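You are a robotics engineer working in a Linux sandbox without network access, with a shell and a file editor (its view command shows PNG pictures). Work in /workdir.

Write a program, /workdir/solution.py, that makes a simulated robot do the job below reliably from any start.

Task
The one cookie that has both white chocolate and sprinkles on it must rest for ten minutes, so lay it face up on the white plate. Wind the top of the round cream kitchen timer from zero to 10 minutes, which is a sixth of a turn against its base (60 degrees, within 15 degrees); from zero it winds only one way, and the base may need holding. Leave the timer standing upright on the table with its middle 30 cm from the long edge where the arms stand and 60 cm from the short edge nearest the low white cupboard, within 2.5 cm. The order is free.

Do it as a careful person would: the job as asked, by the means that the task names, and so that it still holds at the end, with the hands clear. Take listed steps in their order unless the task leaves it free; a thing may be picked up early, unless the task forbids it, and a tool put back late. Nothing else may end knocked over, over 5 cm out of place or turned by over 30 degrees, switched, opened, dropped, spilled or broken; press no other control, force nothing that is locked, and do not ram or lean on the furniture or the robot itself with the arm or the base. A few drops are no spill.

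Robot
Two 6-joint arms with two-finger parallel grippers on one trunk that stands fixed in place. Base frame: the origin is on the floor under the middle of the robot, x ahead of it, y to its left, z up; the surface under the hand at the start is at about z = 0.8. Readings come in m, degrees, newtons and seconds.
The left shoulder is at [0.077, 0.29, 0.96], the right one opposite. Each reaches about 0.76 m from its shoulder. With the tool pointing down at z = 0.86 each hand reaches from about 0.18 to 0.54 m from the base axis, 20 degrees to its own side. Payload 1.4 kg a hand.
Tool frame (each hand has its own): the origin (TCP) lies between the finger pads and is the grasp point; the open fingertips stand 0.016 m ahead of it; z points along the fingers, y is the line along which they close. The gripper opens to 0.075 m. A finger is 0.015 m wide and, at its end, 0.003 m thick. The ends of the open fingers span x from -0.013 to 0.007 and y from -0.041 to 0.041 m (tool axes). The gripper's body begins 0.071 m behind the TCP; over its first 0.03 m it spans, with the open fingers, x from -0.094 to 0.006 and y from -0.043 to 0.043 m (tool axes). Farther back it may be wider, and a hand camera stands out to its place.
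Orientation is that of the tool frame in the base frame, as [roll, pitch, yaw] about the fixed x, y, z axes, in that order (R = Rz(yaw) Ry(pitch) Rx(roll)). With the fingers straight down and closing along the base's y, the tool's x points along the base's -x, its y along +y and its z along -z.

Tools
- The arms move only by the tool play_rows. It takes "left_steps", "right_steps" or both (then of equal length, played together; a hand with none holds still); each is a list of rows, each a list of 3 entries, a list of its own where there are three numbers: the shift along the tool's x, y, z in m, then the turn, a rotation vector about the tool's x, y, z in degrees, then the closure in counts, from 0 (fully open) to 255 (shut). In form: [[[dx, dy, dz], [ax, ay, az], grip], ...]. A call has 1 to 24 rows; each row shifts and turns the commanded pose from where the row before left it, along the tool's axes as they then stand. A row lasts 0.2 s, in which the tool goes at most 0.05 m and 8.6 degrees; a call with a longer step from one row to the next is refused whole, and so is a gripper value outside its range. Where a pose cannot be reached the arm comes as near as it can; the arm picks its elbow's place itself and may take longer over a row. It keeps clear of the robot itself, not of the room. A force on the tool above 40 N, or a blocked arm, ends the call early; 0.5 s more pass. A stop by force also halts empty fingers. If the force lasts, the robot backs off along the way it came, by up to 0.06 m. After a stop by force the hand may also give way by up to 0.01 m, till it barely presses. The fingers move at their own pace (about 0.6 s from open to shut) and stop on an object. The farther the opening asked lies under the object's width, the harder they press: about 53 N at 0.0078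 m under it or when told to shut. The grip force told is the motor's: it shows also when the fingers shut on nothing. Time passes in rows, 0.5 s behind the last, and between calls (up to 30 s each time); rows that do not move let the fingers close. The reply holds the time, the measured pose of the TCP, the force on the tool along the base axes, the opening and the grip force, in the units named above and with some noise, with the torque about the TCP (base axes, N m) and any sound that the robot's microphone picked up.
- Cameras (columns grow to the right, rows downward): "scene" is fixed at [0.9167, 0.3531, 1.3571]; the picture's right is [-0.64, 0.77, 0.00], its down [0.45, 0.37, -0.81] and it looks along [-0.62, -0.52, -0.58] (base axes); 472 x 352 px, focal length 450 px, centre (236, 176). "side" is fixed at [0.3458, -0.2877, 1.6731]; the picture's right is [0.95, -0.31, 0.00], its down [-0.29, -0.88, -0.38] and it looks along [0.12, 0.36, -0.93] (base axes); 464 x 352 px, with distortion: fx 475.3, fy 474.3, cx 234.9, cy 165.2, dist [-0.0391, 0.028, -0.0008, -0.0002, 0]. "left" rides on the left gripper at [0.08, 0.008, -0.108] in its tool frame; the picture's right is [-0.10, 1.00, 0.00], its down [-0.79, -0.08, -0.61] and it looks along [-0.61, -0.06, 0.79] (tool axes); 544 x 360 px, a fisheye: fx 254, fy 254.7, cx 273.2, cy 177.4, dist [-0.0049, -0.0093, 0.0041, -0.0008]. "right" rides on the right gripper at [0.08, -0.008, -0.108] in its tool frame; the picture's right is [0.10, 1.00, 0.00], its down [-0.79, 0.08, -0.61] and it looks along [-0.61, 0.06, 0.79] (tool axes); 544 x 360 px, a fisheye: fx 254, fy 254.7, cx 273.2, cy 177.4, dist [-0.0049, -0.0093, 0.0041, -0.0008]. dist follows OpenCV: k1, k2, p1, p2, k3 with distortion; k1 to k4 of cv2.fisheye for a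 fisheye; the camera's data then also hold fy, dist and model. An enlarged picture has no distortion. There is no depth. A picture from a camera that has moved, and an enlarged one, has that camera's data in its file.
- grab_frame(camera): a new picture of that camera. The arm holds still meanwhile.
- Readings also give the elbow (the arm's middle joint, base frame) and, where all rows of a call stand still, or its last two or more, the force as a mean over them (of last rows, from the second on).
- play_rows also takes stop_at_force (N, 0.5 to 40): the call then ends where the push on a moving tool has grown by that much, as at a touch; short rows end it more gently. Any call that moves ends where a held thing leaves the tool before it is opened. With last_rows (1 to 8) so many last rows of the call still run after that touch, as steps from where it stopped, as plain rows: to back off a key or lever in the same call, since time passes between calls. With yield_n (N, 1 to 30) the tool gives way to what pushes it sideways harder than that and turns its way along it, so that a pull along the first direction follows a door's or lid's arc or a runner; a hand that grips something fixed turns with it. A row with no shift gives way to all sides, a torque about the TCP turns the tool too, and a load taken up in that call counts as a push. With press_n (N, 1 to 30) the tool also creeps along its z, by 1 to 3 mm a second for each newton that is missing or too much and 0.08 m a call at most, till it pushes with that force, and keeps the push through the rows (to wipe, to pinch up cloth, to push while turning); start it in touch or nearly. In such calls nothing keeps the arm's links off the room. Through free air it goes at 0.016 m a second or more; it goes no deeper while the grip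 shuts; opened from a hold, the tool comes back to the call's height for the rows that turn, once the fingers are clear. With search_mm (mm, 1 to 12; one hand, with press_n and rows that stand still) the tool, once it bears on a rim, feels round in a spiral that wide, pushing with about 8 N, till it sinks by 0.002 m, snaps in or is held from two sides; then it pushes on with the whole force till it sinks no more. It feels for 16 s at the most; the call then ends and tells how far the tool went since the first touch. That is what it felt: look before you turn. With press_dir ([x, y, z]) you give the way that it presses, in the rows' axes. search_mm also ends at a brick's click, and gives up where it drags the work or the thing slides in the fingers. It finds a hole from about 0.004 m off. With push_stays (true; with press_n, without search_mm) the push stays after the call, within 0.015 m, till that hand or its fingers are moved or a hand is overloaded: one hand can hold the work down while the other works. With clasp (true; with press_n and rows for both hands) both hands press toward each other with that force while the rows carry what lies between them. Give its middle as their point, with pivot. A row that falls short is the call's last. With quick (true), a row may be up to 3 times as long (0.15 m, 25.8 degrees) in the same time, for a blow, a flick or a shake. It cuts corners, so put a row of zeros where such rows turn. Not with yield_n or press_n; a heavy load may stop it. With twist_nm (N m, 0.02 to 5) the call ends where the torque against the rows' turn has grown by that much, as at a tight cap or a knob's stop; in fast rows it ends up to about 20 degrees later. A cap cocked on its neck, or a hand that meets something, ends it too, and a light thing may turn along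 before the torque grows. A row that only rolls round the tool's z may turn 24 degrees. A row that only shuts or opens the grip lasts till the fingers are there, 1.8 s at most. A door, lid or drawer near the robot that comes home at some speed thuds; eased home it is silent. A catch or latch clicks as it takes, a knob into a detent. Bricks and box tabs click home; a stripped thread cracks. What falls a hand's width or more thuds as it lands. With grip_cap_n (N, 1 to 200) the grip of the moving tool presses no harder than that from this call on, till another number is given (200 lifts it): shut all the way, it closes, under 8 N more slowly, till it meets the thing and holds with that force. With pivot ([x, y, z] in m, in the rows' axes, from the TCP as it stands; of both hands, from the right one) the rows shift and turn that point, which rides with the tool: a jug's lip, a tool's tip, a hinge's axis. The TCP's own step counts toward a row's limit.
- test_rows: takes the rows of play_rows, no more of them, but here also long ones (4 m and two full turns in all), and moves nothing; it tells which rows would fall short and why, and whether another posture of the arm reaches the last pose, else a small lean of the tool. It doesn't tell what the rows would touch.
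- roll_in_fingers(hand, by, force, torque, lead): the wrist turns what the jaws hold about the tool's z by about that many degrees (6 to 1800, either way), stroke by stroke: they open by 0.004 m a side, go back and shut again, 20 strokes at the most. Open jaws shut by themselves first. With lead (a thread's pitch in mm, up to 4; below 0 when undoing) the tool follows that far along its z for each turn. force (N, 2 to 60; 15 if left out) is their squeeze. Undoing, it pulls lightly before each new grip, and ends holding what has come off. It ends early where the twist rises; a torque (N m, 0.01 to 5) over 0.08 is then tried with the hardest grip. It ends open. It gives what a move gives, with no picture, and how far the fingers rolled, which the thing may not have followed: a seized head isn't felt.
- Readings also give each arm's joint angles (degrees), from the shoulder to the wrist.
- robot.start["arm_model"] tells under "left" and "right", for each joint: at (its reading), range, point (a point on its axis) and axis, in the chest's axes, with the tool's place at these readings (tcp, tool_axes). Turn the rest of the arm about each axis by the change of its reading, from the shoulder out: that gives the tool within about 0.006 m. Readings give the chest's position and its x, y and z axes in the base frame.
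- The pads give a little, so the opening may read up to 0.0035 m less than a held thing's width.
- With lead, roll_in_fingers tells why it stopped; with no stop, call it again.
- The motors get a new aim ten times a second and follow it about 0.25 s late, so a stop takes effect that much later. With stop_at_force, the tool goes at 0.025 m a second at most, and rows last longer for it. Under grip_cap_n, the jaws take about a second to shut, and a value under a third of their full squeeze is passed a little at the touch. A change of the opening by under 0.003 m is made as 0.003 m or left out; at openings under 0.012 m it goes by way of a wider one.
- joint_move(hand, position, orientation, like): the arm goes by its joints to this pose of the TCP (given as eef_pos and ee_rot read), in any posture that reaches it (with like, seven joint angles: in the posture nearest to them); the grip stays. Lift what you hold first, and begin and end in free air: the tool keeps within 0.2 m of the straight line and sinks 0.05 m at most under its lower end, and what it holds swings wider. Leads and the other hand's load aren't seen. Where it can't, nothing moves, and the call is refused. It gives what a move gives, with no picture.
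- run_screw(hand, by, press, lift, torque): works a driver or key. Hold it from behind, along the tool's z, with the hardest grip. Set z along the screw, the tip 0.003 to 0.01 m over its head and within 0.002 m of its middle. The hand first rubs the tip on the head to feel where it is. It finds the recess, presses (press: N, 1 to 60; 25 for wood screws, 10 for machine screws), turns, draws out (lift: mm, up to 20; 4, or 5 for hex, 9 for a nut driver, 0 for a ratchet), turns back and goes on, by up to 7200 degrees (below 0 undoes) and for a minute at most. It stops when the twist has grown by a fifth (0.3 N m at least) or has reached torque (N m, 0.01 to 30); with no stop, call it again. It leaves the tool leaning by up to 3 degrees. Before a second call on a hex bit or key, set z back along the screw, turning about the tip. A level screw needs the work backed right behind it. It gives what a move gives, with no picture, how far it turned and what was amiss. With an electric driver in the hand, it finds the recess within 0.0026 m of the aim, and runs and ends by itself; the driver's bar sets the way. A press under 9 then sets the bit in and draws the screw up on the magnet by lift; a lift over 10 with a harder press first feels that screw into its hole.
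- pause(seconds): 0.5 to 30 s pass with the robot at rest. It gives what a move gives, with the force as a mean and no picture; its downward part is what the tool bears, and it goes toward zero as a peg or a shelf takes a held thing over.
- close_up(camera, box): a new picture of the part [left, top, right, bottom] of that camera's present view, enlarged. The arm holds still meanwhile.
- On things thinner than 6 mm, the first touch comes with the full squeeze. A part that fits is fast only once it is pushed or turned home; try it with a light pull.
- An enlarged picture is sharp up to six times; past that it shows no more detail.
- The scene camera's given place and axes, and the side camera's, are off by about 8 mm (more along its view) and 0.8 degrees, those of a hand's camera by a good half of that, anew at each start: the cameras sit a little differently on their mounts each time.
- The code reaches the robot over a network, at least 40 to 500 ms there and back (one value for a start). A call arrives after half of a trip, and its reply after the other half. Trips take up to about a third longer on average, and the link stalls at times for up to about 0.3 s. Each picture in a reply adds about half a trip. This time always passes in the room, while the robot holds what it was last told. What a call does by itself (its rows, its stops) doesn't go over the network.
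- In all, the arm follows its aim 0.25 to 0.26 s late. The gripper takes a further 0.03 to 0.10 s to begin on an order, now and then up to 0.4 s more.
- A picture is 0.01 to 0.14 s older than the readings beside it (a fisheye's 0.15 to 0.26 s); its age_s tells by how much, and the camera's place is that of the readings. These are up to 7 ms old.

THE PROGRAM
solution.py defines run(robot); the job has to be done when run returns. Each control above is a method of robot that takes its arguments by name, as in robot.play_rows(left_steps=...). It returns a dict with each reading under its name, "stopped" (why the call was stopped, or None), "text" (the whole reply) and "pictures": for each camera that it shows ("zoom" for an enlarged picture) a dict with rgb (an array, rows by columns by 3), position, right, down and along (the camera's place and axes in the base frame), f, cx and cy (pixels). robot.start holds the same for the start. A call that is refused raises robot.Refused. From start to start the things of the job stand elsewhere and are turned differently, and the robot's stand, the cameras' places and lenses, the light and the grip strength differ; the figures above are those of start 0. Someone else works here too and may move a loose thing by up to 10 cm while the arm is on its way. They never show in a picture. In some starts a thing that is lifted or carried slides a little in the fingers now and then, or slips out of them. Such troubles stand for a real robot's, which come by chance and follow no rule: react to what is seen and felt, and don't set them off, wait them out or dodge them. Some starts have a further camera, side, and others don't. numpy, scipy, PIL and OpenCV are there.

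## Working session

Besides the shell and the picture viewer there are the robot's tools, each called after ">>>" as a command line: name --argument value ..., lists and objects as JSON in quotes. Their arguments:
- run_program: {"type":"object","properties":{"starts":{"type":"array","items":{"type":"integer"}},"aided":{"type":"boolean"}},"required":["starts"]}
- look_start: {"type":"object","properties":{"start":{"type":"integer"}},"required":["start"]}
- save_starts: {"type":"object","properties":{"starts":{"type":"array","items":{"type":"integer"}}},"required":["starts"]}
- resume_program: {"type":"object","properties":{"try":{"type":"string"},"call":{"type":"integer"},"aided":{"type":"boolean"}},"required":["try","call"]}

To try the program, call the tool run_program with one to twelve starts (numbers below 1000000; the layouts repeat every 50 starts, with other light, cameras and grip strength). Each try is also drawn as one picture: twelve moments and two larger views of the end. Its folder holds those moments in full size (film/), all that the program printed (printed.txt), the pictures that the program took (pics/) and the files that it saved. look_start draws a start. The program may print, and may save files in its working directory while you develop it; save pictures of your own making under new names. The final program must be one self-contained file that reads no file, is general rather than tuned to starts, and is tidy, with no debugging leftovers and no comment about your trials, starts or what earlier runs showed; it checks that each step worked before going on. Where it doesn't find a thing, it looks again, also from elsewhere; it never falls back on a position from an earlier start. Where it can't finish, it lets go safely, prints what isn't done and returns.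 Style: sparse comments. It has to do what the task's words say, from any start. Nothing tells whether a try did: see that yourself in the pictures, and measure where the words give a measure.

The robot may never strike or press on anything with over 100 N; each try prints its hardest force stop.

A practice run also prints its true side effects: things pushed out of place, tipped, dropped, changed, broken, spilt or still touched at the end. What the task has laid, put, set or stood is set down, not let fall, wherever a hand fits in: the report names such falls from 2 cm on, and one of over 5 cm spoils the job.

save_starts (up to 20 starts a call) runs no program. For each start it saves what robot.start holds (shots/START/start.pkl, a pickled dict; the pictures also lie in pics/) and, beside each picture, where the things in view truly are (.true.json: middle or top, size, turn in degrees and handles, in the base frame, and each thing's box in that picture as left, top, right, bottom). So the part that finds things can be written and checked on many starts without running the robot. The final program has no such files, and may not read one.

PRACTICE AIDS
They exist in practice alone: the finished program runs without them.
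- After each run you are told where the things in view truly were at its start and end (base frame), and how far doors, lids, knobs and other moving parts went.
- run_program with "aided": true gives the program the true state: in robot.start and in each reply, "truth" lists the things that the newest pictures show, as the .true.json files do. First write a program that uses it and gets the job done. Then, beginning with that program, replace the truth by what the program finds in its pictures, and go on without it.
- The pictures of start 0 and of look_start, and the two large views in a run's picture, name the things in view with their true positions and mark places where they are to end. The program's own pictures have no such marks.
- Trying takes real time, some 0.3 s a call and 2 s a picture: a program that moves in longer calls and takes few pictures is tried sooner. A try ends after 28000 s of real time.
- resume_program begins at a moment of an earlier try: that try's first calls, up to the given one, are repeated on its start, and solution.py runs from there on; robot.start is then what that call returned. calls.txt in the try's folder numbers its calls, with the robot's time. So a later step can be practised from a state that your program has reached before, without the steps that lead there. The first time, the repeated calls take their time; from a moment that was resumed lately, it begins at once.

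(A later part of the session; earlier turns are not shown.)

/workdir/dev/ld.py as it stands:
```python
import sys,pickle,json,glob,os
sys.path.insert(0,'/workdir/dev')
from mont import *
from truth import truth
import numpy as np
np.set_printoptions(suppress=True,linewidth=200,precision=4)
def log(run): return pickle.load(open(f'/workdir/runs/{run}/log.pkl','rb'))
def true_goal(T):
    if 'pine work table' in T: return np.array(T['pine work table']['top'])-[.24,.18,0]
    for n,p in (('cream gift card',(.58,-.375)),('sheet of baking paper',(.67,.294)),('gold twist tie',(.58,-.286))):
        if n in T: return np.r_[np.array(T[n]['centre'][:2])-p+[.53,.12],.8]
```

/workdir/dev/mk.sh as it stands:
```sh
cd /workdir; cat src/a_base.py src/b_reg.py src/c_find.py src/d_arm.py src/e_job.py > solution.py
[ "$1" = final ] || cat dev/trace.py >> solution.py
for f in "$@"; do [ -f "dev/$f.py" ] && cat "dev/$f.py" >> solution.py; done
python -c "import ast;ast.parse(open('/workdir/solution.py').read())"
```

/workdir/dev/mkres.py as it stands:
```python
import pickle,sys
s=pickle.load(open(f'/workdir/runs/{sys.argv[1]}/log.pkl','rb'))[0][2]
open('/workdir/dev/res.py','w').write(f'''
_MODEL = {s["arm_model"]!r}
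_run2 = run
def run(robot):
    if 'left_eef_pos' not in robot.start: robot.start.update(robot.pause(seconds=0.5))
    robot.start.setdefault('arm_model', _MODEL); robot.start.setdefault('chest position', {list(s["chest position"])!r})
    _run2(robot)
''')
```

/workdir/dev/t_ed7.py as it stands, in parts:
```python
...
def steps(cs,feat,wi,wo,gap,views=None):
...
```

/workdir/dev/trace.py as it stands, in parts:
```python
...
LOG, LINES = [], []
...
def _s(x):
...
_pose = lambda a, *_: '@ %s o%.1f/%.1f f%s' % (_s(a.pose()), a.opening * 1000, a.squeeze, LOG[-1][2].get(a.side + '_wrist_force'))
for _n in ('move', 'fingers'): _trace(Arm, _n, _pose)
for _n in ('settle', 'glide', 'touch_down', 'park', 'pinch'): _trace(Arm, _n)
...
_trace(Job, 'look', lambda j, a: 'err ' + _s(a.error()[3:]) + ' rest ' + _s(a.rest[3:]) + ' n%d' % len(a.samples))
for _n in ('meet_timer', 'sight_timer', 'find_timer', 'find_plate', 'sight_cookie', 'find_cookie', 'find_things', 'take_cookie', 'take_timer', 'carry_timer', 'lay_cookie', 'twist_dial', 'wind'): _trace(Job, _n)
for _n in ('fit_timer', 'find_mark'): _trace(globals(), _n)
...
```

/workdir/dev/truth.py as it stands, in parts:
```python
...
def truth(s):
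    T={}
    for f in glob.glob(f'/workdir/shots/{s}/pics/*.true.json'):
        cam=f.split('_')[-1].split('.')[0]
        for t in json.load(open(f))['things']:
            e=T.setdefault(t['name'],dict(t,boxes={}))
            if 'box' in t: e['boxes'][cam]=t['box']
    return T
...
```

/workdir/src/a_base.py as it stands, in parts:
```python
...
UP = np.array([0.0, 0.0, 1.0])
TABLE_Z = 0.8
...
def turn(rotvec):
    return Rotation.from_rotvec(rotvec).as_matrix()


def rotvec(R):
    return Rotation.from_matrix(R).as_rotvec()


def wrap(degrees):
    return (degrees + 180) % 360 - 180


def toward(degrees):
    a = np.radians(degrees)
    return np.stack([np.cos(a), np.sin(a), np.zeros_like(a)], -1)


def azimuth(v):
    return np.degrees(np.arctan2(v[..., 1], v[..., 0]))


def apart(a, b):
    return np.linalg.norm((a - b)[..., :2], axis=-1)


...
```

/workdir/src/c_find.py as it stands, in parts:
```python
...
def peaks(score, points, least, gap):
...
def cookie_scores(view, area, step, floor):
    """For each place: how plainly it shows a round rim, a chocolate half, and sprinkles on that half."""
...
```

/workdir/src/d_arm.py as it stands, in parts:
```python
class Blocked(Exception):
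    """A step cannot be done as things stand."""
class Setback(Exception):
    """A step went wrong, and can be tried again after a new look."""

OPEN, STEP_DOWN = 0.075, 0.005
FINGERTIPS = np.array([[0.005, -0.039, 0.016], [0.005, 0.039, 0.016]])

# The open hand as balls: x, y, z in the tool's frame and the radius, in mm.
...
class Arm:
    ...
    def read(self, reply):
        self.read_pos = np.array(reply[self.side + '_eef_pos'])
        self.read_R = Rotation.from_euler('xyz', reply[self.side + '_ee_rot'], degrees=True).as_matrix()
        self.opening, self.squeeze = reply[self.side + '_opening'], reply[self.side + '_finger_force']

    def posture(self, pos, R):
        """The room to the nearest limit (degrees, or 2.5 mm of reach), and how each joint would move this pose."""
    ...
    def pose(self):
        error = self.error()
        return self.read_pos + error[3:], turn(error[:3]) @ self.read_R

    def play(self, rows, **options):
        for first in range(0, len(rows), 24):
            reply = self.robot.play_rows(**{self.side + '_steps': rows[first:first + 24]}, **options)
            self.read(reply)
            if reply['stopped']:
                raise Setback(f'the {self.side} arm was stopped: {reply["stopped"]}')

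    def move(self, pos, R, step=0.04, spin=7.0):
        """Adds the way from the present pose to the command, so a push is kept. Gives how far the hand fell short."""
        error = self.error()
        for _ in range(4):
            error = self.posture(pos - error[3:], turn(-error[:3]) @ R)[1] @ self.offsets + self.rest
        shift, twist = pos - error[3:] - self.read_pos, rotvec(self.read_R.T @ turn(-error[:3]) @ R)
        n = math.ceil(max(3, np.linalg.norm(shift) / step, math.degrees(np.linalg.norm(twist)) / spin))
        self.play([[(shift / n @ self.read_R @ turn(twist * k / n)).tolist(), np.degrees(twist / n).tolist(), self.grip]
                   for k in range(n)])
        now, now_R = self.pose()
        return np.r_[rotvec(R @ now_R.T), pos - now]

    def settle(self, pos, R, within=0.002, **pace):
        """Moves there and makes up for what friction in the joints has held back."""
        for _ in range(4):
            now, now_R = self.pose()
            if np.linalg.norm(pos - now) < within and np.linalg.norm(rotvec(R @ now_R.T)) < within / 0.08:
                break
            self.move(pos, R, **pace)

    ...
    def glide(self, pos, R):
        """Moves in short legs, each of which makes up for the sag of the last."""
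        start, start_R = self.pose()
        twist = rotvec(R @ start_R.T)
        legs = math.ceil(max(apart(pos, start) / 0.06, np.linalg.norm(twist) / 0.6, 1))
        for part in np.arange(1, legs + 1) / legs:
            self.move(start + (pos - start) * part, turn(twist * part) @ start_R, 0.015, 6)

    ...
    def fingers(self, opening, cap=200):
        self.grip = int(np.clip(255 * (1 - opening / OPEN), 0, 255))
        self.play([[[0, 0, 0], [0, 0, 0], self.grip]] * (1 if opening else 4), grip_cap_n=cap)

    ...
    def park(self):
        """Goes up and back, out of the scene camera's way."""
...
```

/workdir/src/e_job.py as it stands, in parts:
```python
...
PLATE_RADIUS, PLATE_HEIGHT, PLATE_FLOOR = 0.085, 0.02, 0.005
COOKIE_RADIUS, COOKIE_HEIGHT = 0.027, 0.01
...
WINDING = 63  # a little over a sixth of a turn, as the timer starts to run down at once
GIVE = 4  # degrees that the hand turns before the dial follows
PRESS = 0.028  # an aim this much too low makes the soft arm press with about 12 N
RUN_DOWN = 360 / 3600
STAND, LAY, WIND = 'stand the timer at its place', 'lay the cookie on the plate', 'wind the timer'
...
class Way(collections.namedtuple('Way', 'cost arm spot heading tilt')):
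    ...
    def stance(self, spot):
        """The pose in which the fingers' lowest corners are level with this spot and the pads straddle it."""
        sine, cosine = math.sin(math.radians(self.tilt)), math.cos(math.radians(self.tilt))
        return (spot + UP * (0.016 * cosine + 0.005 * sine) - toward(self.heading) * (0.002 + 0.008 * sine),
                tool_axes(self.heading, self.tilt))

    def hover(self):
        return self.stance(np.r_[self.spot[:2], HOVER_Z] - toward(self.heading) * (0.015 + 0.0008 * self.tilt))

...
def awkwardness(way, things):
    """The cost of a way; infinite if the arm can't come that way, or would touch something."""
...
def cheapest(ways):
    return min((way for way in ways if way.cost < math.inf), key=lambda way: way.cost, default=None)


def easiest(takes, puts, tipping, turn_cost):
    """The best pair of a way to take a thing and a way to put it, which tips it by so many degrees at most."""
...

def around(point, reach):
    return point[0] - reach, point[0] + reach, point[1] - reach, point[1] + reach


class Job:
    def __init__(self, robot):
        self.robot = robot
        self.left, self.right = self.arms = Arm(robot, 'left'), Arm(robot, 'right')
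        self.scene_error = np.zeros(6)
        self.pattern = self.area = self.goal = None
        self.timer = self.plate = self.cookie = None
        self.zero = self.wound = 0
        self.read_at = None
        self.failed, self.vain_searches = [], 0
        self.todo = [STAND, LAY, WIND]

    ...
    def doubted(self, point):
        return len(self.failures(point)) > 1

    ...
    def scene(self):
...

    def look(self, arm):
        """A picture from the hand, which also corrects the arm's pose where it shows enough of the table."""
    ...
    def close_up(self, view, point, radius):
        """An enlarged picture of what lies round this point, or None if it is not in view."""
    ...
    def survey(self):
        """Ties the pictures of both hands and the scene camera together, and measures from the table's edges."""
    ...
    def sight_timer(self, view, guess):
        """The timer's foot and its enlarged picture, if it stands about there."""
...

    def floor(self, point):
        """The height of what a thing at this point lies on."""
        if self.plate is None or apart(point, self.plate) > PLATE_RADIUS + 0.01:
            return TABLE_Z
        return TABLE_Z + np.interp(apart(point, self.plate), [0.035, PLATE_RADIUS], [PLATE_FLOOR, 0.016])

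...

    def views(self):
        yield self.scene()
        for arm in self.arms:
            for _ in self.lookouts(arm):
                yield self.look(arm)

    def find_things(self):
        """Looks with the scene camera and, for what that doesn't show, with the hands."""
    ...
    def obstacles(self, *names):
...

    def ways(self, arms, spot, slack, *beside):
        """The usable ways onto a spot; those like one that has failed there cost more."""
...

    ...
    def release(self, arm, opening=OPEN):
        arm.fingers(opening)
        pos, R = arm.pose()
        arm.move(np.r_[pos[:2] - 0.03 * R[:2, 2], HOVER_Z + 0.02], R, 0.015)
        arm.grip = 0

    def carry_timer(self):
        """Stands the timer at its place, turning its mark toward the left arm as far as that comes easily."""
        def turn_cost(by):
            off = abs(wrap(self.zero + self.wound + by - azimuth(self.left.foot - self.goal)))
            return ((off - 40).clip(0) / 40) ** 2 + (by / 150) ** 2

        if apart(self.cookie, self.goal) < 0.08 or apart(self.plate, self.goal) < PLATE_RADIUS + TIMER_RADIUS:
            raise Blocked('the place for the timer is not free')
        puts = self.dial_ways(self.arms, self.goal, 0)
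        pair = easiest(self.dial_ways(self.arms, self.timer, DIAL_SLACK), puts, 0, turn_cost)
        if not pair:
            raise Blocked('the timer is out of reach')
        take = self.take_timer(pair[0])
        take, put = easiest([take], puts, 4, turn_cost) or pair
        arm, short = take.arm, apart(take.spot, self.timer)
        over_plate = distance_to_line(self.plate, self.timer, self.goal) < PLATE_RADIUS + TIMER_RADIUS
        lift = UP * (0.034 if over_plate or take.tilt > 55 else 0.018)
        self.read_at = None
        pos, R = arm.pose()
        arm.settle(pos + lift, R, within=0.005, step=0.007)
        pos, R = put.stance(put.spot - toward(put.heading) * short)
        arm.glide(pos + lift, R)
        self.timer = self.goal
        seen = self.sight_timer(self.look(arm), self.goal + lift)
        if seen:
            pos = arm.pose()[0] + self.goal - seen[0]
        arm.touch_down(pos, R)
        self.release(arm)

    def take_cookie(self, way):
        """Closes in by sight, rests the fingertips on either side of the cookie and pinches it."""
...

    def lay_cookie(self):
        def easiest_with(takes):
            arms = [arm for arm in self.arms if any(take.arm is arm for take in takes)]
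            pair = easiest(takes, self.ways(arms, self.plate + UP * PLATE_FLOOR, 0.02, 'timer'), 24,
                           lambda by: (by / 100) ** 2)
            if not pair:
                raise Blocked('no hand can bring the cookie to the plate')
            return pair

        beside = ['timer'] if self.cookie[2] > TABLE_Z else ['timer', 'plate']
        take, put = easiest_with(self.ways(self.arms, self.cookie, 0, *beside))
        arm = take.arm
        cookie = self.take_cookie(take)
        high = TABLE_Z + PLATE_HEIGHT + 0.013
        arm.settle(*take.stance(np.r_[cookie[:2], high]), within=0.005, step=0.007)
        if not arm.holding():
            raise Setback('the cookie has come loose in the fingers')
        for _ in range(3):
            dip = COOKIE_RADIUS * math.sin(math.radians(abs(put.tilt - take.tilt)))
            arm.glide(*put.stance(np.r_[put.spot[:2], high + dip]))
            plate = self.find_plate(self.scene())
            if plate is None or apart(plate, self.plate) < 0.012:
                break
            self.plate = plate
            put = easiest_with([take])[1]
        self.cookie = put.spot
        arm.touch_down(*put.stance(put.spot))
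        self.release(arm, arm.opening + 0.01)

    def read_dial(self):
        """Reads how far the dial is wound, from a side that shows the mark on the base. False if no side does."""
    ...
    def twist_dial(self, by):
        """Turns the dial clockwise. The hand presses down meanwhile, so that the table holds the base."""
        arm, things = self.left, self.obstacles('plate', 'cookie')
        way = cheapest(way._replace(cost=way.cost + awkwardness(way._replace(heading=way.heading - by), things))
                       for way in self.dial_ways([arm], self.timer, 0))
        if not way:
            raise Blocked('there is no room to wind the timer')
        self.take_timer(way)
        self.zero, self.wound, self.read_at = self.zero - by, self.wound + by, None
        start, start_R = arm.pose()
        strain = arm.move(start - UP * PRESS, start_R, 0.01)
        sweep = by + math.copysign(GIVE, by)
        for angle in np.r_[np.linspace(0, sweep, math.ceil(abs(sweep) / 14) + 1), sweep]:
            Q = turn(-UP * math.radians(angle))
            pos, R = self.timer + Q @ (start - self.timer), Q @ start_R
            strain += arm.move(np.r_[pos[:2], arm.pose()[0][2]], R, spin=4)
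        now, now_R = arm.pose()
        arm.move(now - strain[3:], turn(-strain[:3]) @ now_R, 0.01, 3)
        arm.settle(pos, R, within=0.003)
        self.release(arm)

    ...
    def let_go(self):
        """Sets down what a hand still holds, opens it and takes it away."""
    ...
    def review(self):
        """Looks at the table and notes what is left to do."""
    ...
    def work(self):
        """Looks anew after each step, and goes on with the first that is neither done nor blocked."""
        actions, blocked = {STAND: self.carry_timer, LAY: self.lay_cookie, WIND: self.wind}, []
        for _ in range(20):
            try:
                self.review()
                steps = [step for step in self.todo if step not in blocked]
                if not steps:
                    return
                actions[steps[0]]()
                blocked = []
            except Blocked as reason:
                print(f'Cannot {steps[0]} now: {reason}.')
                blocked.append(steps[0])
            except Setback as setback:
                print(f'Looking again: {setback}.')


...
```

```bash
cd /workdir && python - <<'E'
s=open('src/d_arm.py').read()
a=s.index('    def move(self'); b=s.index('    def settle(self')
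s=s[:a]+'''    def as_read(self, pos, R):
        """What the readings are when the hand is truly in this pose."""
        error = self.error()
        for _ in range(4):
            error = self.posture(pos - error[3:], turn(-error[:3]) @ R)[1] @ self.offsets + self.rest
        return pos - error[3:], turn(-error[:3]) @ R

    def rows(self, pos, R, new_pos, new_R, step, spin):
        shift, twist = new_pos - pos, rotvec(R.T @ new_R)
        n = math.ceil(max(3, np.linalg.norm(shift) / step, math.degrees(np.linalg.norm(twist)) / spin))
        return [[(shift / n @ R @ turn(twist * k / n)).tolist(), np.degrees(twist / n).tolist(), self.grip]
                for k in range(n)]

    def move(self, pos, R, step=0.04, spin=7.0):
        """Adds the way from the present pose to the command, so a push or a sag is kept up."""
        self.play(self.rows(self.read_pos, self.read_R, *self.as_read(pos, R), step, spin))

    def bear_down(self, path):
        """Follows poses, each with a downward force, by aiming as far beyond them as the soft joints give way."""
        aims = [(self.read_pos, self.read_R)]
        for pos, R, force in path:
            pos, R = self.as_read(pos, R)
            levers = self.posture(pos, R)[1]
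            give = levers @ (-force * levers[5] / STIFFNESS)
            aims.append((pos + give[3:], turn(give[:3]) @ R))
        self.play([row for a, b in zip(aims, aims[1:]) for row in self.rows(*a, *b, 0.01, 4)])

'''+s[b:]
s=s.replace("OPEN, STEP_DOWN = 0.075, 0.005\n","OPEN, STEP_DOWN = 0.075, 0.005\nSTIFFNESS = np.array([80, 80, 80, 20, 10, 10])  # of the joints, in N m per radian\n")
open('src/d_arm.py','w').write(s)
s=open('src/e_job.py').read()
a=s.index("        start, start_R = arm.pose()\n        strain"); b=s.index("        self.release(arm)\n\n    def wind")
s=s[:a]+'''        pos, R = arm.pose()
        sweep = by + math.copysign(GIVE, by)
        turns = [turn(-UP * math.radians(angle)) for angle in np.linspace(0, sweep, math.ceil(abs(sweep) / 12) + 1)]
        path = [(self.timer + Q @ (pos - self.timer), Q @ R, PRESS) for Q in turns]
        arm.bear_down(path + [path[-1], (*path[-1][:2], 0)])
'''+s[b:]
s=s.replace("PRESS = 0.028  # an aim this much too low makes the soft arm press with about 12 N","PRESS = 12  # newtons")
open('src/e_job.py','w').write(s)
s=open('dev/trace.py').read()
s=s.replace("for _n in ('move', 'fingers')","for _n in ('move', 'fingers', 'bear_down')")
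open('dev/trace.py','w').write(s)
E
cat > dev/z2.py <<'E'

def work(self):
    self.let_go(); self.survey(); self.find_things()
    self.read_dial()
    for target in (63, 53, 63, 20, 63):
        w0, m0, p0, t0 = self.wound, self.zero + self.wound, self.timer, self.read_at
        by = target - w0
        try: self.twist_dial(by)
        except Setback as e: print(e); self.let_go(); self.find_things(); self.read_dial(); continue
        self.read_dial()
        p1 = self.sight_timer(self.scene(), p0)
        print('by %d -> err %d (less run-down %.1f) base %d moved %s' % (by, (self.wound - w0 - by), (self.wound - w0 - by) + (self.read_at - t0) * 0.1 * (w0 > 3), wrap(self.zero + self.wound - m0), p1 and _s(p1[0] - p0)))
        if p1: self.timer = np.r_[p1[0][:2], TABLE_Z]
    self.let_go()
Job.work = work
E
sh dev/mk.sh z2 res
```

```text
(no output)
```

>>> resume_program --try "049_start55" --call 152

```text
start 55: the program ran to its end; ended at 545 s after 167 calls; force stops 0; side effects: none; picture: runs/052_start55/film.png
truly, at the start (base frame, m): sprinkled dipped cookie middle [0.506, -0.206, 0.804], turned 90.0 degrees; side plate middle [0.68, -0.14, 0.81], turned -90.0 degrees; dial middle [0.679, 0.004, 0.848], turned to 0.0 degrees (shut 0.0, open 355.0); kitchen timer middle [0.679, 0.004, 0.817], turned -113.0 degrees; pine work table top [0.82, 0.35, 0.8], turned -90.0 degrees; bent silver twist tie middle [0.477, -0.287, 0.801]; gold twist tie middle [0.63, -0.236, 0.801]; pink twist tie middle [0.63, -0.257, 0.801]; cream gift card middle [0.63, -0.325, 0.8], turned -4.0 degrees; pen middle [0.65, -0.4, 0.805], turned -2.0 degrees
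truly, at the end (base frame, m): sprinkled dipped cookie middle [0.681, -0.139, 0.81], turned 92.0 degrees; side plate middle [0.68, -0.14, 0.81], turned -90.0 degrees; dial middle [0.604, 0.172, 0.848], turned to 52.1 degrees (shut 0.0, open 355.0); kitchen timer middle [0.604, 0.172, 0.817], turned -124.0 degrees; pine work table top [0.82, 0.35, 0.8], turned -90.0 degrees; bent silver twist tie middle [0.477, -0.287, 0.801]
truly, parts that move: dial turns from 0 (shut) to 355 (open) degrees: 0 at the start, 0 to 56.8 on the way, 52.1 at the end
by 63 -> err -10 (less run-down -10.0) base -10 moved None
by 0 -> err -2 (less run-down 2.3) base -2 moved None
by 12 -> err -7 (less run-down -2.5) base -7 moved None
by -36 -> err -2 (less run-down 2.2) base 5 moved None
by 45 -> err -10 (less run-down -5.0) base -9 moved None
Not done: stand the timer at its place, lay the cookie on the plate, wind the timer.
```

```bash
cd /workdir && grep -E 'fingers|bear_down|meet_timer' runs/052_start55/trace.txt | sed -E 's/ +/ /g; s/bear_down\(.*\)\) @/bear_down @/' | cut -c1-170 | head -40
```

```text
 35 308.5 meet_timer(left) -> ([586.6, 169.8, 801.1] V12)
 40 317.1 meet_timer(left) -> ([586.5, 169.2, 801.4] V14)
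 44 324.7 meet_timer(left) -> ([586.4, 168.8, 801.5] V16)
 48 331.8 meet_timer(left) -> ([586.7, 169.0, 800.9] V18)
 52 337.9 fingers(left, 0) @ ([581.3, 167.1, 859.2] R(h15.7 t30.2 r-0.1)) o60.2/40.3 f[-4.9, 0.0, 0.3]
 53 339.7 bear_down @ ([589.6, 173.3, 859.7] R(h-51.0 t30.9 r0.0)) o60.2/40.0 f[-2.0, -0.1, 0.5]
 55 347.9 fingers(left, 0.075) @ ([587.5, 173.9, 858.9] R(h-51.0 t30.5 r-0.3)) o75.1/0.0 f[-0.6, -0.8, 0.1]
 59 353.5 meet_timer(left) -> ([592.6, 171.9, 801.1] V20)
 66 364.3 meet_timer(left) -> ([593.2, 171.8, 800.5] V24)
 71 372.8 meet_timer(left) -> ([593.2, 172.1, 800.9] V26)
 76 381.0 meet_timer(left) -> ([593.1, 172.2, 800.7] V28)
 79 382.1 fingers(left, 0) @ ([582.0, 172.0, 858.1] R(h-14.1 t29.7 r-0.2)) o60.8/41.5 f[-2.1, 0.1, 1.3]
 80 387.7 bear_down @ ([583.4, 172.0, 857.8] R(h-17.9 t29.5 r-0.2)) o60.8/41.0 f[-2.3, 0.3, 0.2]
 81 392.3 fingers(left, 0.075) @ ([583.3, 171.8, 857.9] R(h-17.9 t29.5 r-0.2)) o74.8/0.0 f[-1.4, 0.5, 1.4]
 84 395.9 meet_timer(left) -> ([594.0, 173.1, 801.0] V30)
 91 407.5 meet_timer(left) -> ([594.1, 172.9, 800.9] V34)
 96 416.0 meet_timer(left) -> ([594.1, 173.1, 800.9] V36)
100 423.4 meet_timer(left) -> ([594.0, 173.2, 800.8] V38)
104 430.3 fingers(left, 0) @ ([581.9, 169.3, 858.9] R(h-3.9 t30.0 r-0.1)) o60.8/40.8 f[-5.7, 1.2, -0.1]
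105 432.3 bear_down @ ([584.9, 171.1, 859.3] R(h-19.7 t30.5 r-0.1)) o60.8/40.8 f[8.4, -1.8, 2.2]
106 437.6 fingers(left, 0.075) @ ([583.1, 171.7, 856.6] R(h-19.7 t30.1 r-0.2)) o74.8/0.0 f[2.9, -0.4, 0.0]
109 441.3 meet_timer(left) -> ([597.7, 174.7, 800.5] V40)
116 452.6 meet_timer(left) -> ([597.2, 175.0, 800.8] V44)
120 457.9 meet_timer(left) -> ([597.4, 174.9, 800.6] V46)
125 464.8 meet_timer(left) -> ([597.4, 175.2, 800.4] V48)
128 465.9 fingers(left, 0) @ ([582.6, 173.2, 859.9] R(h-33.5 t29.8 r0.0)) o60.8/40.9 f[-6.2, 1.6, -1.0]
129 472.2 bear_down @ ([584.5, 168.8, 859.6] R(h6.4 t30.2 r0.2)) o60.8/41.1 f[-6.8, 2.1, -0.8]
131 479.3 fingers(left, 0.075) @ ([582.7, 168.9, 857.0] R(h6.4 t30.0 r0.2)) o74.8/0.0 f[3.4, -1.3, 0.8]
134 483.1 meet_timer(left) -> ([599.5, 173.0, 801.3] V50)
141 494.9 meet_timer(left) -> ([599.6, 172.8, 801.1] V54)
146 502.6 meet_timer(left) -> ([599.5, 172.7, 801.1] V56)
151 511.4 meet_timer(left) -> ([599.5, 172.7, 800.9] V58)
155 518.3 fingers(left, 0) @ ([581.6, 168.8, 859.5] R(h5.8 t33.6 r-0.3)) o60.2/40.0 f[-2.0, -1.0, 0.2]
156 520.1 bear_down @ ([589.2, 171.9, 859.9] R(h-43.1 t34.8 r0.0)) o60.2/40.1 f[3.7, -0.8, 0.9]
158 528.1 fingers(left, 0.075) @ ([588.1, 172.2, 859.1] R(h-43.1 t34.5 r-0.1)) o75.1/0.0 f[2.3, 0.0, 0.8]
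161 532.4 meet_timer(left) -> ([607.1, 173.2, 800.5] V60)
```

```bash
cd /workdir && python - <<'E'
s=open('src/d_arm.py').read()
s=s.replace('''            levers = self.posture(pos, R)[1]
            give = levers @ (-force * levers[5] / STIFFNESS)
            aims.append((pos + give[3:], turn(give[:3]) @ R))
''','''            bends = -force * self.posture(pos, R)[1][5] / STIFFNESS
            for _ in range(8):
                give = self.posture(pos, R)[1] @ bends / 8
                pos, R = pos + give[3:], turn(give[:3]) @ R
            aims.append((pos, R))
''')
open('src/d_arm.py','w').write(s)
E
cat > dev/z2.py <<'E'

SEEN = []
_meet = Job.meet_timer
def meet_timer(self, arm):
    r = _meet(self, arm); SEEN.append(r[0]); return r
Job.meet_timer = meet_timer
def work(self):
    global PRESS
    self.let_go(); self.survey(); self.find_things()
    self.read_dial()
    for K, PRESS in VARIANTS:
        STIFFNESS[:] = K; line = '%s %d' % (K, PRESS)
        for target in (63, 8):
            self.timer = p0 = np.r_[SEEN[-1][:2], TABLE_Z]
            w0, m0 = self.wound, self.zero + self.wound
            by = target - w0
            try: self.twist_dial(by)
            except Setback as e: print(e); self.let_go(); self.find_things(); self.read_dial(); continue
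            self.read_dial()
            line += ' | by %d err %d base %d moved %s' % (by, self.wound - w0 - by, wrap(self.zero + self.wound - m0), _s((SEEN[-1] - p0)[:2]))
        print(line)
    self.let_go()
Job.work = work
E
cat > dev/var.py <<'E'
VARIANTS = (([80,80,80,20,10,10], 12), ([80,80,80,10,10,10], 12), ([80,80,80,40,10,10], 12), ([80,80,80,10,10,10], 18), ([80,80,80,20,10,10], 18))
E
sh dev/mk.sh var z2 res
```

```text
(no output)
```

>>> resume_program --try "049_start55" --call 152

```text
start 55: the program ran to its end; ended at 789 s after 290 calls; force stops 0; side effects: none; picture: runs/053_start55/film.png
truly, at the start (base frame, m): sprinkled dipped cookie middle [0.506, -0.206, 0.804], turned 90.0 degrees; side plate middle [0.68, -0.14, 0.81], turned -90.0 degrees; dial middle [0.679, 0.004, 0.848], turned to 0.0 degrees (shut 0.0, open 355.0); kitchen timer middle [0.679, 0.004, 0.817], turned -113.0 degrees; pine work table top [0.82, 0.35, 0.8], turned -90.0 degrees; bent silver twist tie middle [0.477, -0.287, 0.801]; gold twist tie middle [0.63, -0.236, 0.801]; pink twist tie middle [0.63, -0.257, 0.801]; cream gift card middle [0.63, -0.325, 0.8], turned -4.0 degrees; pen middle [0.65, -0.4, 0.805], turned -2.0 degrees
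truly, at the end (base frame, m): sprinkled dipped cookie middle [0.681, -0.139, 0.81], turned 92.0 degrees; side plate middle [0.68, -0.14, 0.81], turned -90.0 degrees; dial middle [0.59, 0.164, 0.848], turned to 3.3 degrees (shut 0.0, open 355.0); kitchen timer middle [0.59, 0.164, 0.817], turned -112.0 degrees; pine work table top [0.82, 0.35, 0.8], turned -90.0 degrees; bent silver twist tie middle [0.477, -0.287, 0.801]
truly, parts that move: dial turns from 0 (shut) to 355 (open) degrees: 0 at the start, 0 to 66.7 on the way, 3.3 at the end
[80, 80, 80, 20, 10, 10] 12 | by 63 err 2 base -1 moved [1.2, -0.4] | by -57 err -7 base 1 moved [1.1, 0.2]
[80, 80, 80, 10, 10, 10] 12 | by 62 err 2 base -1 moved [-1.1, 0.7] | by -57 err -7 base 0 moved [-1.4, -0.1]
[80, 80, 80, 40, 10, 10] 12 | by 62 err -11 base -12 moved [4.7, 0.2] | by -44 err -7 base 0 moved [0.5, -0.1]
[80, 80, 80, 10, 10, 10] 18 | by 62 err 3 base -1 moved [1.0, -1.2] | by -58 err -7 base 0 moved [-3.2, -1.4]
[80, 80, 80, 20, 10, 10] 18 | by 62 err 2 base -1 moved [1.9, -0.9] | by -57 err -4 base 4 moved [1.1, -1.5]
Not done: stand the timer at its place, lay the cookie on the plate, wind the timer.
```

```bash
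cd /workdir && python - <<'E'
s=open('src/d_arm.py').read()
s=s.replace("[80, 80, 80, 20, 10, 10]","[80, 80, 80, 14, 10, 10]")
open('src/d_arm.py','w').write(s)
s=open('src/e_job.py').read()
s=s.replace("PRESS = 12  # newtons","PRESS = 15  # newtons").replace("GIVE = 4  #","GIVE = 2  #")
s=s.replace("""        self.timer = self.plate = self.cookie = None
""","""        self.timer = self.plate = self.cookie = self.cookie_seen_from = None
""")
a=s.index("    def floor(self"); b=s.index("    def views(self")
s=s[:a]+'''    def on_floor(self, point):
        """The point, at the height of the table or the plate there."""
        out = math.inf if self.plate is None else apart(point, self.plate)
        return np.r_[point[:2], TABLE_Z + (plate_height(out) if out < PLATE_RADIUS + 0.01 else 0)]

    def sight_cookie(self, view, guess, least):
        """The middle of the cookie with chocolate and sprinkles, if it shows at least that plainly about there."""
        zoom = self.close_up(view, guess, 0.06)
        if zoom:
            points, rim, topping = cookie_scores(zoom, around(guess, 0.06), 0.001, guess[2])
            topping = cv2.dilate(topping, np.ones((9, 9)))
            rim = np.where((topping > least) & (apart(points, guess) < 0.025), np.nan_to_num(rim), 0)
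            if rim.max() > 0.15:
                return np.r_[points.reshape(-1, 3)[rim.argmax(), :2], guess[2]]
        return None

    def find_cookie(self, view):
        self.cookie_seen_from = view.pos
        if self.cookie is not None and not self.doubted(self.cookie):
            seen = self.sight_cookie(view, self.on_floor(self.cookie), 0.22)
            if seen is not None:
                return seen
        points, rim, topping = cookie_scores(view, self.area, 0.002, TABLE_Z + 0.002)
        for guess in sorted(peaks(np.minimum(rim * 0.7, topping), points, 0.11, 0.03)[:3], key=self.doubted):
            seen = self.sight_cookie(view, self.on_floor(guess), 0.3)
            if seen is not None:
                return seen
        return None

'''+s[b:]
s=s.replace('''def around(point''','''def plate_height(out):
    return np.interp(out, [0.035, PLATE_RADIUS], [PLATE_FLOOR, PLATE_HEIGHT])


def around(point''')
s=s.replace('''    def lay_cookie(self):
''','''    def range_cookie(self):
        """Finds how high the cookie lies: at which point of the first line of sight a hand sees it too."""
        way = cheapest(self.ways(self.arms, self.cookie, 0, 'timer'))
        if not way:
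            raise Blocked('the cookie is out of reach')
        way.arm.glide(*way.hover())
        view, ray = self.look(way.arm), self.cookie_seen_from - self.cookie
        guesses = [self.cookie + ray / ray[2] * (TABLE_Z + height - self.cookie[2])
                   for height in np.arange(0, 0.025, 0.004)]
        fits = [(guess, self.sight_cookie(view, guess, 0.18)) for guess in guesses]
        fits = [fit for fit in fits if fit[1] is not None]
        way.arm.park()
        if not fits:
            self.failed.append(way)
            raise Setback('the cookie is no longer where it was')
        return min(fits, key=lambda fit: apart(*fit))[0]

    def slide_cookie(self):
        """Pushes the cookie from the plate's rim toward its middle, with the fingertips just clear of the plate."""
        outward = toward(azimuth(self.cookie - self.plate))
        spots = [self.plate + outward * out + UP * (plate_height(out + 0.008) + 0.002)
                 for out in np.linspace(apart(self.cookie, self.plate) + COOKIE_RADIUS + 0.025, 0.045, 8)]
        things = self.obstacles('timer')
        way = cheapest(way._replace(cost=way.cost + awkwardness(way._replace(spot=spots[-1]), things))
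                       for way in self.ways(self.arms, spots[0], 0, 'timer'))
        if not way:
            raise Blocked("the plate's rim is out of reach")
        self.failed.append(way)
        way.arm.glide(*way.hover())
        self.look(way.arm)
        way.arm.fingers(0.02)
        for spot in [spots[0] + UP * 0.02] + spots:
            way.arm.settle(*way.stance(spot), within=0.003, step=0.01)
        self.release(way.arm, 0.02)

    def lay_cookie(self):
''')
s=s.replace("""        beside = ['timer'] if self.cookie[2] > TABLE_Z else ['timer', 'plate']
        take, put = easiest_with(self.ways(self.arms, self.cookie, 0, *beside))
""","""        if apart(self.cookie, self.plate) < PLATE_RADIUS + 0.045:
            self.cookie = self.range_cookie()
            if apart(self.cookie, self.plate) < PLATE_RADIUS + 0.007 and self.cookie[2] > TABLE_Z + 0.002:
                return self.slide_cookie()
        take, put = easiest_with(self.ways(self.arms, self.cookie, 0, 'timer', 'plate'))
""")
s=s.replace('''        """Looks anew after each step, and goes on with the first that is neither done nor blocked."""
        actions, blocked = {STAND: self.carry_timer, LAY: self.lay_cookie, WIND: self.wind}, []
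''','''        """Looks anew after each step and goes on with one that is left. One that keeps failing lets the others by."""
        actions = {STAND: self.carry_timer, LAY: self.lay_cookie, WIND: self.wind}
        blocked, tries = [], collections.Counter()
''').replace('''                actions[steps[0]]()
                blocked = []
            except Blocked as reason:
                print(f'Cannot {steps[0]} now: {reason}.')
                blocked.append(steps[0])
''','''                step = min(steps, key=lambda step: tries[step] // 5)
                tries[step] += 1
                actions[step]()
                blocked = []
            except Blocked as reason:
                print(f'Cannot {step} now: {reason}.')
                blocked.append(step)
''')
open('src/e_job.py','w').write(s)
s=open('dev/trace.py').read()
s=s.replace("'take_cookie',","'take_cookie', 'range_cookie', 'slide_cookie',")
open('dev/trace.py','w').write(s)
E
python - <<'E'
exec(open('/workdir/dev/vw.py').read())
d=[]
for s in range(40):
    t=truth(s); names=list(t) if isinstance(t,dict) else [x['name'] for x in t]
    if s==0: print(names)
    g=lambda n:np.array(next(v for k,v in (t.items() if isinstance(t,dict) else [(x['name'],x) for x in t]) if n in k)['centre'])
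    try: d.append(round(float(apart(g('sprinkled dipped'),g('side plate'))),3))
    except StopIteration: pass
print(sorted(d))
E
```

```text
['sprinkled dipped cookie', 'side plate', 'dial', 'kitchen timer', 'pine work table', 'bent silver twist tie', 'gold twist tie', 'pink twist tie', 'small steel spoon', 'small glass bowl of sprinkles', 'cream gift card', 'near right dipped cookie', 'sheet of baking paper']
[0.136, 0.159, 0.16, 0.161, 0.161, 0.164, 0.17, 0.178, 0.178, 0.186, 0.191, 0.191, 0.196, 0.199, 0.202, 0.203, 0.209, 0.225, 0.225, 0.226, 0.227, 0.229, 0.234, 0.239, 0.248, 0.248, 0.25, 0.251, 0.252, 0.253, 0.254, 0.266, 0.269, 0.274, 0.276, 0.278, 0.284, 0.299, 0.301, 0.303]
```

```bash
cd /workdir && cat > dev/z3.py <<'E'

def true_cookie():
    for n, kw, r in LOG[::-1]:
        t = r.get('truth') or []
        for x in (t.values() if isinstance(t, dict) else t):
            if 'sprinkled' in str(x.get('name')): return np.array(x.get('centre') or x.get('middle'))
def rel(self, p): return 'r%.0f a%.0f z%.0f' % (apart(p, self.plate) * 1000, azimuth(p - self.plate), (p[2] - .8) * 1000)
_range = Job.range_cookie
def range_cookie(self):
    r = _range(self); OUT.append('ranged ' + rel(self, r)); return r
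Job.range_cookie = range_cookie
OUT = []
def work(self):
    self.review()
    for r, az in CASES:
        OUT[:] = ['CASE %s %s' % (r, az)]
        try:
            spot = self.plate + r * toward(az) + UP * 0.022
            take, put = easiest(self.ways(self.arms, self.cookie, 0, 'timer'), self.ways(self.arms, spot, 0, 'timer'), 8, lambda by: (by / 100) ** 2)
            arm = take.arm; c = self.take_cookie(take)
            arm.settle(*take.stance(np.r_[c[:2], .835]), within=0.005, step=0.007)
            arm.glide(*put.stance(spot + UP * 0.012)); arm.settle(*put.stance(spot), within=0.003)
            self.release(arm, arm.opening + 0.01)
        except Setback as e: OUT.append(str(e))
        self.failed = []
        for _ in range(5):
            try:
                self.review(); t = true_cookie()
                OUT.append('[true %s | seen %s]' % (t is not None and rel(self, t), rel(self, self.cookie)))
                if LAY not in self.todo: break
                self.lay_cookie()
            except (Setback, Blocked) as e: OUT.append('!' + str(e)[:24])
        print(' '.join(OUT))
        if LAY in self.todo: break
Job.work = work
E
echo "CASES = ((0.075, 180), (0.098, 200), (0.08, 60), (0.07, -90), (0.1, 0))" > dev/var.py; python dev/mkres.py 049_start53; sh dev/mk.sh var z3 res; grep -n "find_things" runs/049_start53/trace.txt | cut -c1-40
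```

```text
18: 24  28.9 find_things()
83: 69 131.4 find_things()
111: 87 163.3 find_things()
191:153 258.7 find_things()
396:297 484.8 find_things()
470:346 564.0 find_things()
```

>>> resume_program --try "049_start53" --call 152 --aided true

```text
start 53: the program ran to its end; ended at 669 s after 264 calls; force stops 0; side effects: none; picture: runs/054_start53/film.png
truly, at the start (base frame, m): sprinkled dipped cookie middle [0.336, -0.017, 0.804], turned 85.0 degrees; side plate middle [0.599, -0.107, 0.81], turned 16.0 degrees; dial middle [0.442, 0.095, 0.848], turned to 0.0 degrees (shut 0.0, open 355.0); kitchen timer middle [0.442, 0.095, 0.817], turned 69.0 degrees; pine work table top [0.72, 0.35, 0.8], turned -90.0 degrees; bent silver twist tie middle [0.377, -0.287, 0.801]; gold twist tie middle [0.53, -0.236, 0.801]; pink twist tie middle [0.53, -0.257, 0.801]; cream gift card middle [0.53, -0.325, 0.8], turned -4.0 degrees; small steel spoon middle [0.606, 0.224, 0.805], turned -102.0 degrees; small glass bowl of sprinkles middle [0.563, 0.377, 0.815], turned -90.0 degrees; near right dipped cookie middle [0.615, 0.31, 0.804], turned -90.0 degrees; pen middle [0.55, -0.4, 0.805], turned -2.0 degrees; sheet of baking paper middle [0.62, 0.344, 0.8], its own corners [[0.477, 0.423, 0.8], [0.478, 0.264, 0.8], [0.763, 0.265, 0.8], [0.762, 0.424, 0.8]], 100% lying open
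truly, at the end (base frame, m): sprinkled dipped cookie middle [0.548, -0.102, 0.81], turned 110.0 degrees; side plate middle [0.578, -0.101, 0.81], turned 41.0 degrees; dial middle [0.484, 0.173, 0.848], turned to 1.0 degrees (shut 0.0, open 355.0); kitchen timer middle [0.484, 0.173, 0.817], turned -168.0 degrees; pine work table top [0.72, 0.35, 0.8], turned -90.0 degrees; bent silver twist tie middle [0.377, -0.287, 0.801]; cream gift card middle [0.53, -0.325, 0.8], turned -4.0 degrees; pen middle [0.55, -0.4, 0.805], turned -2.0 degrees; pink twist tie middle [0.53, -0.257, 0.801]; gold twist tie middle [0.53, -0.236, 0.801]; small glass bowl of sprinkles middle [0.563, 0.377, 0.815], turned -90.0 degrees; stirring spoon middle [0.475, 0.68, 0.807], turned -82.0 degrees; near right dipped cookie middle [0.615, 0.31, 0.804], turned -90.0 degrees; sheet of baking paper middle [0.62, 0.344, 0.8], its own corners [[0.477, 0.423, 0.8], [0.478, 0.264, 0.8], [0.763, 0.265, 0.8], [0.762, 0.424, 0.8]], 100% lying open
truly, parts that move: dial turns from 0 (shut) to 355 (open) degrees: 0 at the start, 0 to 2.1 on the way, 1 at the end
CASE 0.075 180 [true r73 a179 z20 | seen r65 a175 z18] ranged r73 a-177 z8 [true r35 a163 z10 | seen r35 a165 z5]
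CASE 0.098 200 something is under the fingers [true r30 a160 z10 | seen r31 a163 z5]
CASE 0.08 60 the cookie is no longer where it was [true r34 a172 z10 | seen r37 a174 z5]
CASE 0.07 -90 something is under the fingers [true r30 a170 z10 | seen r33 a173 z5]
CASE 0.1 0 the cookie is no longer where it was [true r32 a-175 z10 | seen r35 a-174 z5]
Not done: wind the timer.
```

```bash
cd /workdir && python - <<'E'
exec(open('/workdir/dev/vw.py').read())
L=log('054_start53'); last=None
for k,(n,kw,r) in enumerate(L):
    for x in r.get('truth') or []:
        if x['name']=='side plate':
            cur=(np.round(x.get('centre'),3).tolist(),round(x.get('turn',x.get('yaw',0)) or 0))
            if cur!=last: print(k,n,cur,[q for q in x if q not in('name','centre')][:0]); last=cur
E
grep -E 'slide_cookie|range_cookie|take_cookie|sight_cookie|find_plate' runs/054_start53/trace.txt | cut -c1-150 | head -40;  awk '/slide_cookie/{f=1} f&&/park/{exit} f' runs/054_start53/trace.txt | grep -v settle | sed -E 's/ +/ /g; s/-> \[.*\] @/@/' | cut -c1-170 | tail -28
```

```text
0 start ([0.599, -0.107, 0.81], 16) []
149 play_rows ([0.599, -0.107, 0.81], 15) []
152 play_rows ([0.599, -0.107, 0.813], 15) []
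156 play_rows ([0.599, -0.106, 0.813], 15) []
161 play_rows ([0.598, -0.106, 0.81], 18) []
183 play_rows ([0.598, -0.106, 0.81], 17) []
188 play_rows ([0.598, -0.106, 0.81], 18) []
189 play_rows ([0.598, -0.105, 0.81], 20) []
191 play_rows ([0.598, -0.105, 0.81], 21) []
192 pause ([0.598, -0.105, 0.81], 22) []
195 play_rows ([0.588, -0.103, 0.81], 33) []
218 play_rows ([0.588, -0.103, 0.811], 33) []
219 play_rows ([0.588, -0.103, 0.81], 32) []
220 play_rows ([0.587, -0.103, 0.812], 31) []
221 play_rows ([0.586, -0.104, 0.812], 30) []
223 play_rows ([0.587, -0.104, 0.81], 29) []
227 play_rows ([0.586, -0.104, 0.81], 31) []
260 play_rows ([0.578, -0.101, 0.81], 41) []
 23 283.6   find_plate(V6) -> [604.2, -105.0, 800.0]
 24 283.6     sight_cookie(V6, [601.3, -112.9, 805.0], 0.300) -> [603.3, -107.9, 805.0]
 25 283.6 take_cookie(W(right c0.2 [603.3, -107.9, 805.0] h19 t34)) -> [602.6, -106.0, 805.0]
 35 333.0   sight_cookie(V8, [603.3, -107.9, 805.0], 0.180) -> [597.3, -107.9, 805.0]
 39 339.9   sight_cookie(V9, [603.3, -107.9, 805.0], 0.100) -> [597.3, -108.9, 805.0]
 50 354.5   sight_cookie(V10, [603.3, -107.9, 805.0], 0.100) -> [599.3, -107.9, 805.0]
 80 391.1   find_plate(V11) -> [604.2, -105.0, 800.0]
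 81 391.1     sight_cookie(V11, [603.3, -107.9, 805.0], 0.220)
 82 391.1     sight_cookie(V11, [525.3, -114.9, 818.4], 0.300) -> [539.3, -98.9, 818.4]
 83 391.1   range_cookie() -> [531.6, -108.4, 808.0]
 92 411.8     sight_cookie(V13, [525.6, -115.7, 800.0], 0.180) -> [542.6, -97.7, 800.0]
 93 411.8     sight_cookie(V13, [528.6, -112.0, 804.0], 0.180) -> [544.6, -99.0, 804.0]
 94 411.8     sight_cookie(V13, [531.6, -108.4, 808.0], 0.180) -> [531.6, -106.4, 808.0]
 95 411.8     sight_cookie(V13, [534.5, -104.7, 812.0], 0.180) -> [528.5, -106.7, 812.0]
 96 411.8     sight_cookie(V13, [537.5, -101.1, 816.0], 0.180) -> [524.5, -107.1, 816.0]
 97 411.8     sight_cookie(V13, [540.5, -97.4, 820.0], 0.180) -> [521.5, -108.4, 820.0]
 98 411.8     sight_cookie(V13, [543.5, -93.7, 824.0], 0.180) -> [523.5, -108.7, 824.0]
100 425.3   slide_cookie()
129 466.6   find_plate(V15) -> [604.2, -105.0, 800.0]
130 466.6     sight_cookie(V15, [531.6, -108.4, 816.3], 0.220)
131 466.6     sight_cookie(V15, [571.3, -100.9, 805.0], 0.300) -> [570.3, -95.9, 805.0]
132 466.6 take_cookie(W(right c0.1 [570.3, -95.9, 805.0] h22 t26)) !! Setback('something is under the fingers')
141 486.0   sight_cookie(V17, [570.3, -95.9, 805.0], 0.180) -> [574.3, -94.9, 805.0]
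145 491.4   sight_cookie(V18, [570.3, -95.9, 805.0], 0.100) -> [575.3, -94.9, 805.0]
160 510.1   sight_cookie(V19, [570.3, -95.9, 805.0], 0.100) -> [574.3, -92.9, 805.0]
164 517.5   find_plate(V20) -> [598.1, -105.0, 800.0]
165 517.5     sight_cookie(V20, [570.3, -95.9, 805.0], 0.220) -> [568.3, -95.9, 805.0]
166 517.5 take_cookie(W(right c0.4 [568.3, -95.9, 805.0] h22 t46)) !! Setback('the cookie is no longer where it was')
175 534.1   sight_cookie(V22, [568.3, -95.9, 805.0], 0.180) -> [575.3, -93.9, 805.0]
179 540.0   sight_cookie(V23, [568.3, -95.9, 805.0], 0.100) -> [581.3, -91.9, 805.0]
194 559.4   sight_cookie(V24, [568.3, -95.9, 805.0], 0.100)
198 566.2   find_plate(V25) -> [592.1, -105.0, 800.0]
199 566.2     sight_cookie(V25, [568.3, -95.9, 805.0], 0.220) -> [555.3, -100.9, 805.0]
200 566.2 take_cookie(W(right c0.0 [555.3, -100.9, 805.0] h22 t26)) !! Setback('something is under the fingers')
209 582.8   sight_cookie(V27, [555.3, -100.9, 805.0], 0.180) -> [560.3, -98.9, 805.0]
213 588.3   sight_cookie(V28, [555.3, -100.9, 805.0], 0.100) -> [562.3, -97.9, 805.0]
226 604.5   sight_cookie(V29, [555.3, -100.9, 805.0], 0.100) -> [561.3, -96.9, 805.0]
230 611.5   find_plate(V30) -> [586.0, -105.0, 800.0]
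231 611.5     sight_cookie(V30, [555.3, -100.9, 805.0], 0.220) -> [553.3, -100.9, 805.0]
232 611.5 take_cookie(W(right c1.3 [553.3, -100.9, 805.0] h22 t50)) !! Setback('the cookie is no longer where it was')
100 425.3 slide_cookie()
100 425.3 glide(right, [441.9, -127.7, 901.6], R(h24.3 t26.0 r0.0))
100 425.3 move(right, [252.0, -337.2, 958.0], R(h4.3 t4.6 r0.6), 0.015, 6) @ ([249.5, -339.7, 959.7] R(h4.1 t4.3 r0.4)) o74.5/0.1 f[-3.1, -1.6, -0.3]
101 427.7 move(right, [290.0, -295.3, 946.7], R(h8.3 t8.9 r1.1), 0.015, 6) @ ([285.2, -293.8, 943.8] R(h8.4 t8.0 r1.2)) o74.5/0.0 f[-1.9, -1.9, -2.0]
102 429.4 move(right, [328.0, -253.4, 935.4], R(h12.3 t13.2 r1.3), 0.015, 6) @ ([328.4, -253.8, 935.9] R(h12.4 t13.6 r1.5)) o74.5/0.1 f[-3.6, -1.0, -1.2]
103 430.8 move(right, [366.0, -211.5, 924.2], R(h16.3 t17.5 r1.1), 0.015, 6) @ ([367.2, -212.0, 925.2] R(h16.3 t17.3 r1.4)) o74.5/0.1 f[-5.4, -1.4, -1.4]
104 432.3 move(right, [403.9, -169.6, 912.9], R(h20.3 t21.8 r0.7), 0.015, 6) @ ([405.6, -170.3, 914.0] R(h20.2 t22.2 r0.5)) o74.5/0.1 f[1.8, 0.8, 0.5]
105 433.8 move(right, [441.9, -127.7, 901.6], R(h24.3 t26.0 r0.0), 0.015, 6) @ ([441.2, -126.8, 901.8] R(h24.1 t26.0 r0.1)) o74.5/0.1 f[-4.4, -2.6, 0.1]
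106 435.3 look(right) -> V14 err [-0.1, -3.4, -0.1] rest [-0.1, -0.5, 0.6] n8
108 436.5 fingers(right, 0.020) @ ([443.2, -126.0, 902.7] R(h24.4 t26.1 r0.1)) o19.7/0.0 f[-0.2, 0.6, -0.6]
109 439.8 move(right, [474.6, -113.0, 858.6], R(h24.3 t26.0 r0.0)) @ ([471.8, -114.1, 859.4] R(h24.3 t25.9 r-0.1)) o19.7/0.0 f[-3.8, -1.6, 0.6]
110 441.7 move(right, [474.6, -113.0, 858.6], R(h24.3 t26.0 r0.0)) @ ([475.1, -112.3, 857.9] R(h24.3 t26.0 r-0.1)) o19.7/0.1 f[-4.1, -1.6, -0.4]
111 443.0 move(right, [474.6, -113.0, 838.6], R(h24.3 t26.0 r0.0)) @ ([479.1, -111.1, 843.5] R(h24.2 t26.8 r-0.0)) o19.7/0.0 f[1.4, 0.8, 2.2]
112 444.3 move(right, [474.6, -113.0, 838.6], R(h24.3 t26.0 r0.0)) @ ([474.4, -112.5, 838.0] R(h24.3 t25.9 r-0.1)) o19.7/0.1 f[-1.7, 0.3, 1.1]
113 445.6 move(right, [486.0, -112.5, 838.6], R(h24.3 t26.0 r0.0)) @ ([483.7, -113.0, 835.5] R(h24.1 t26.0 r-0.1)) o19.7/0.0 f[-5.4, -2.2, 0.6]
114 446.9 move(right, [486.0, -112.5, 838.6], R(h24.3 t26.0 r0.0)) @ ([485.7, -112.4, 838.4] R(h24.4 t25.9 r-0.0)) o19.7/0.1 f[-5.8, -1.9, 0.3]
115 448.2 move(right, [497.3, -112.0, 838.6], R(h24.3 t26.0 r0.0)) @ ([498.1, -111.2, 839.2] R(h24.4 t25.9 r-0.1)) o19.7/0.1 f[-7.8, -2.7, -0.2]
116 449.5 move(right, [508.7, -111.5, 838.6], R(h24.3 t26.0 r0.0)) @ ([508.3, -112.4, 838.8] R(h24.3 t26.0 r0.1)) o19.7/0.1 f[-5.6, -1.9, 0.8]
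117 450.8 move(right, [520.1, -110.9, 838.6], R(h24.3 t26.0 r0.0)) @ ([520.5, -111.2, 839.0] R(h24.0 t26.0 r0.1)) o19.7/0.0 f[-8.5, -2.6, -0.5]
118 452.1 move(right, [531.5, -110.4, 835.8], R(h24.3 t26.0 r0.0)) @ ([531.9, -110.0, 835.6] R(h24.4 t26.2 r-0.1)) o19.7/0.0 f[-9.6, -2.9, -0.3]
119 453.4 move(right, [542.9, -109.9, 832.4], R(h24.3 t26.0 r0.0)) @ ([542.5, -109.6, 833.1] R(h24.2 t26.0 r-0.1)) o19.7/0.1 f[-7.1, -2.0, 1.2]
120 454.7 move(right, [554.2, -109.4, 829.0], R(h24.3 t26.0 r0.0)) @ ([554.9, -108.8, 832.7] R(h24.3 t26.3 r0.1)) o19.7/0.0 f[-6.7, -0.8, 0.5]
121 456.0 move(right, [554.2, -109.4, 829.0], R(h24.3 t26.0 r0.0)) @ ([555.0, -108.9, 832.4] R(h24.5 t26.2 r0.1)) o19.7/0.1 f[-5.5, -1.5, 1.6]
122 457.3 move(right, [554.2, -109.4, 829.0], R(h24.3 t26.0 r0.0)) @ ([555.2, -108.8, 832.3] R(h24.5 t25.9 r-0.0)) o19.7/0.0 f[-1.5, 0.6, 4.5]
123 458.5 move(right, [554.2, -109.4, 829.0], R(h24.3 t26.0 r0.0)) @ ([555.0, -108.6, 831.7] R(h24.4 t26.3 r0.1)) o19.7/0.0 f[3.2, 2.3, 6.3]
124 459.8 fingers(right, 0.020) @ ([555.1, -108.6, 831.7] R(h24.4 t26.3 r0.1)) o19.7/0.0 f[3.3, 2.0, 5.1]
125 460.7 move(right, [543.0, -114.1, 905.0], R(h24.4 t26.3 r0.1), 0.015) @ ([539.7, -116.2, 878.2] R(h24.3 t24.0 r0.2)) o19.7/0.0 f[6.9, 3.0, -1.1]
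```

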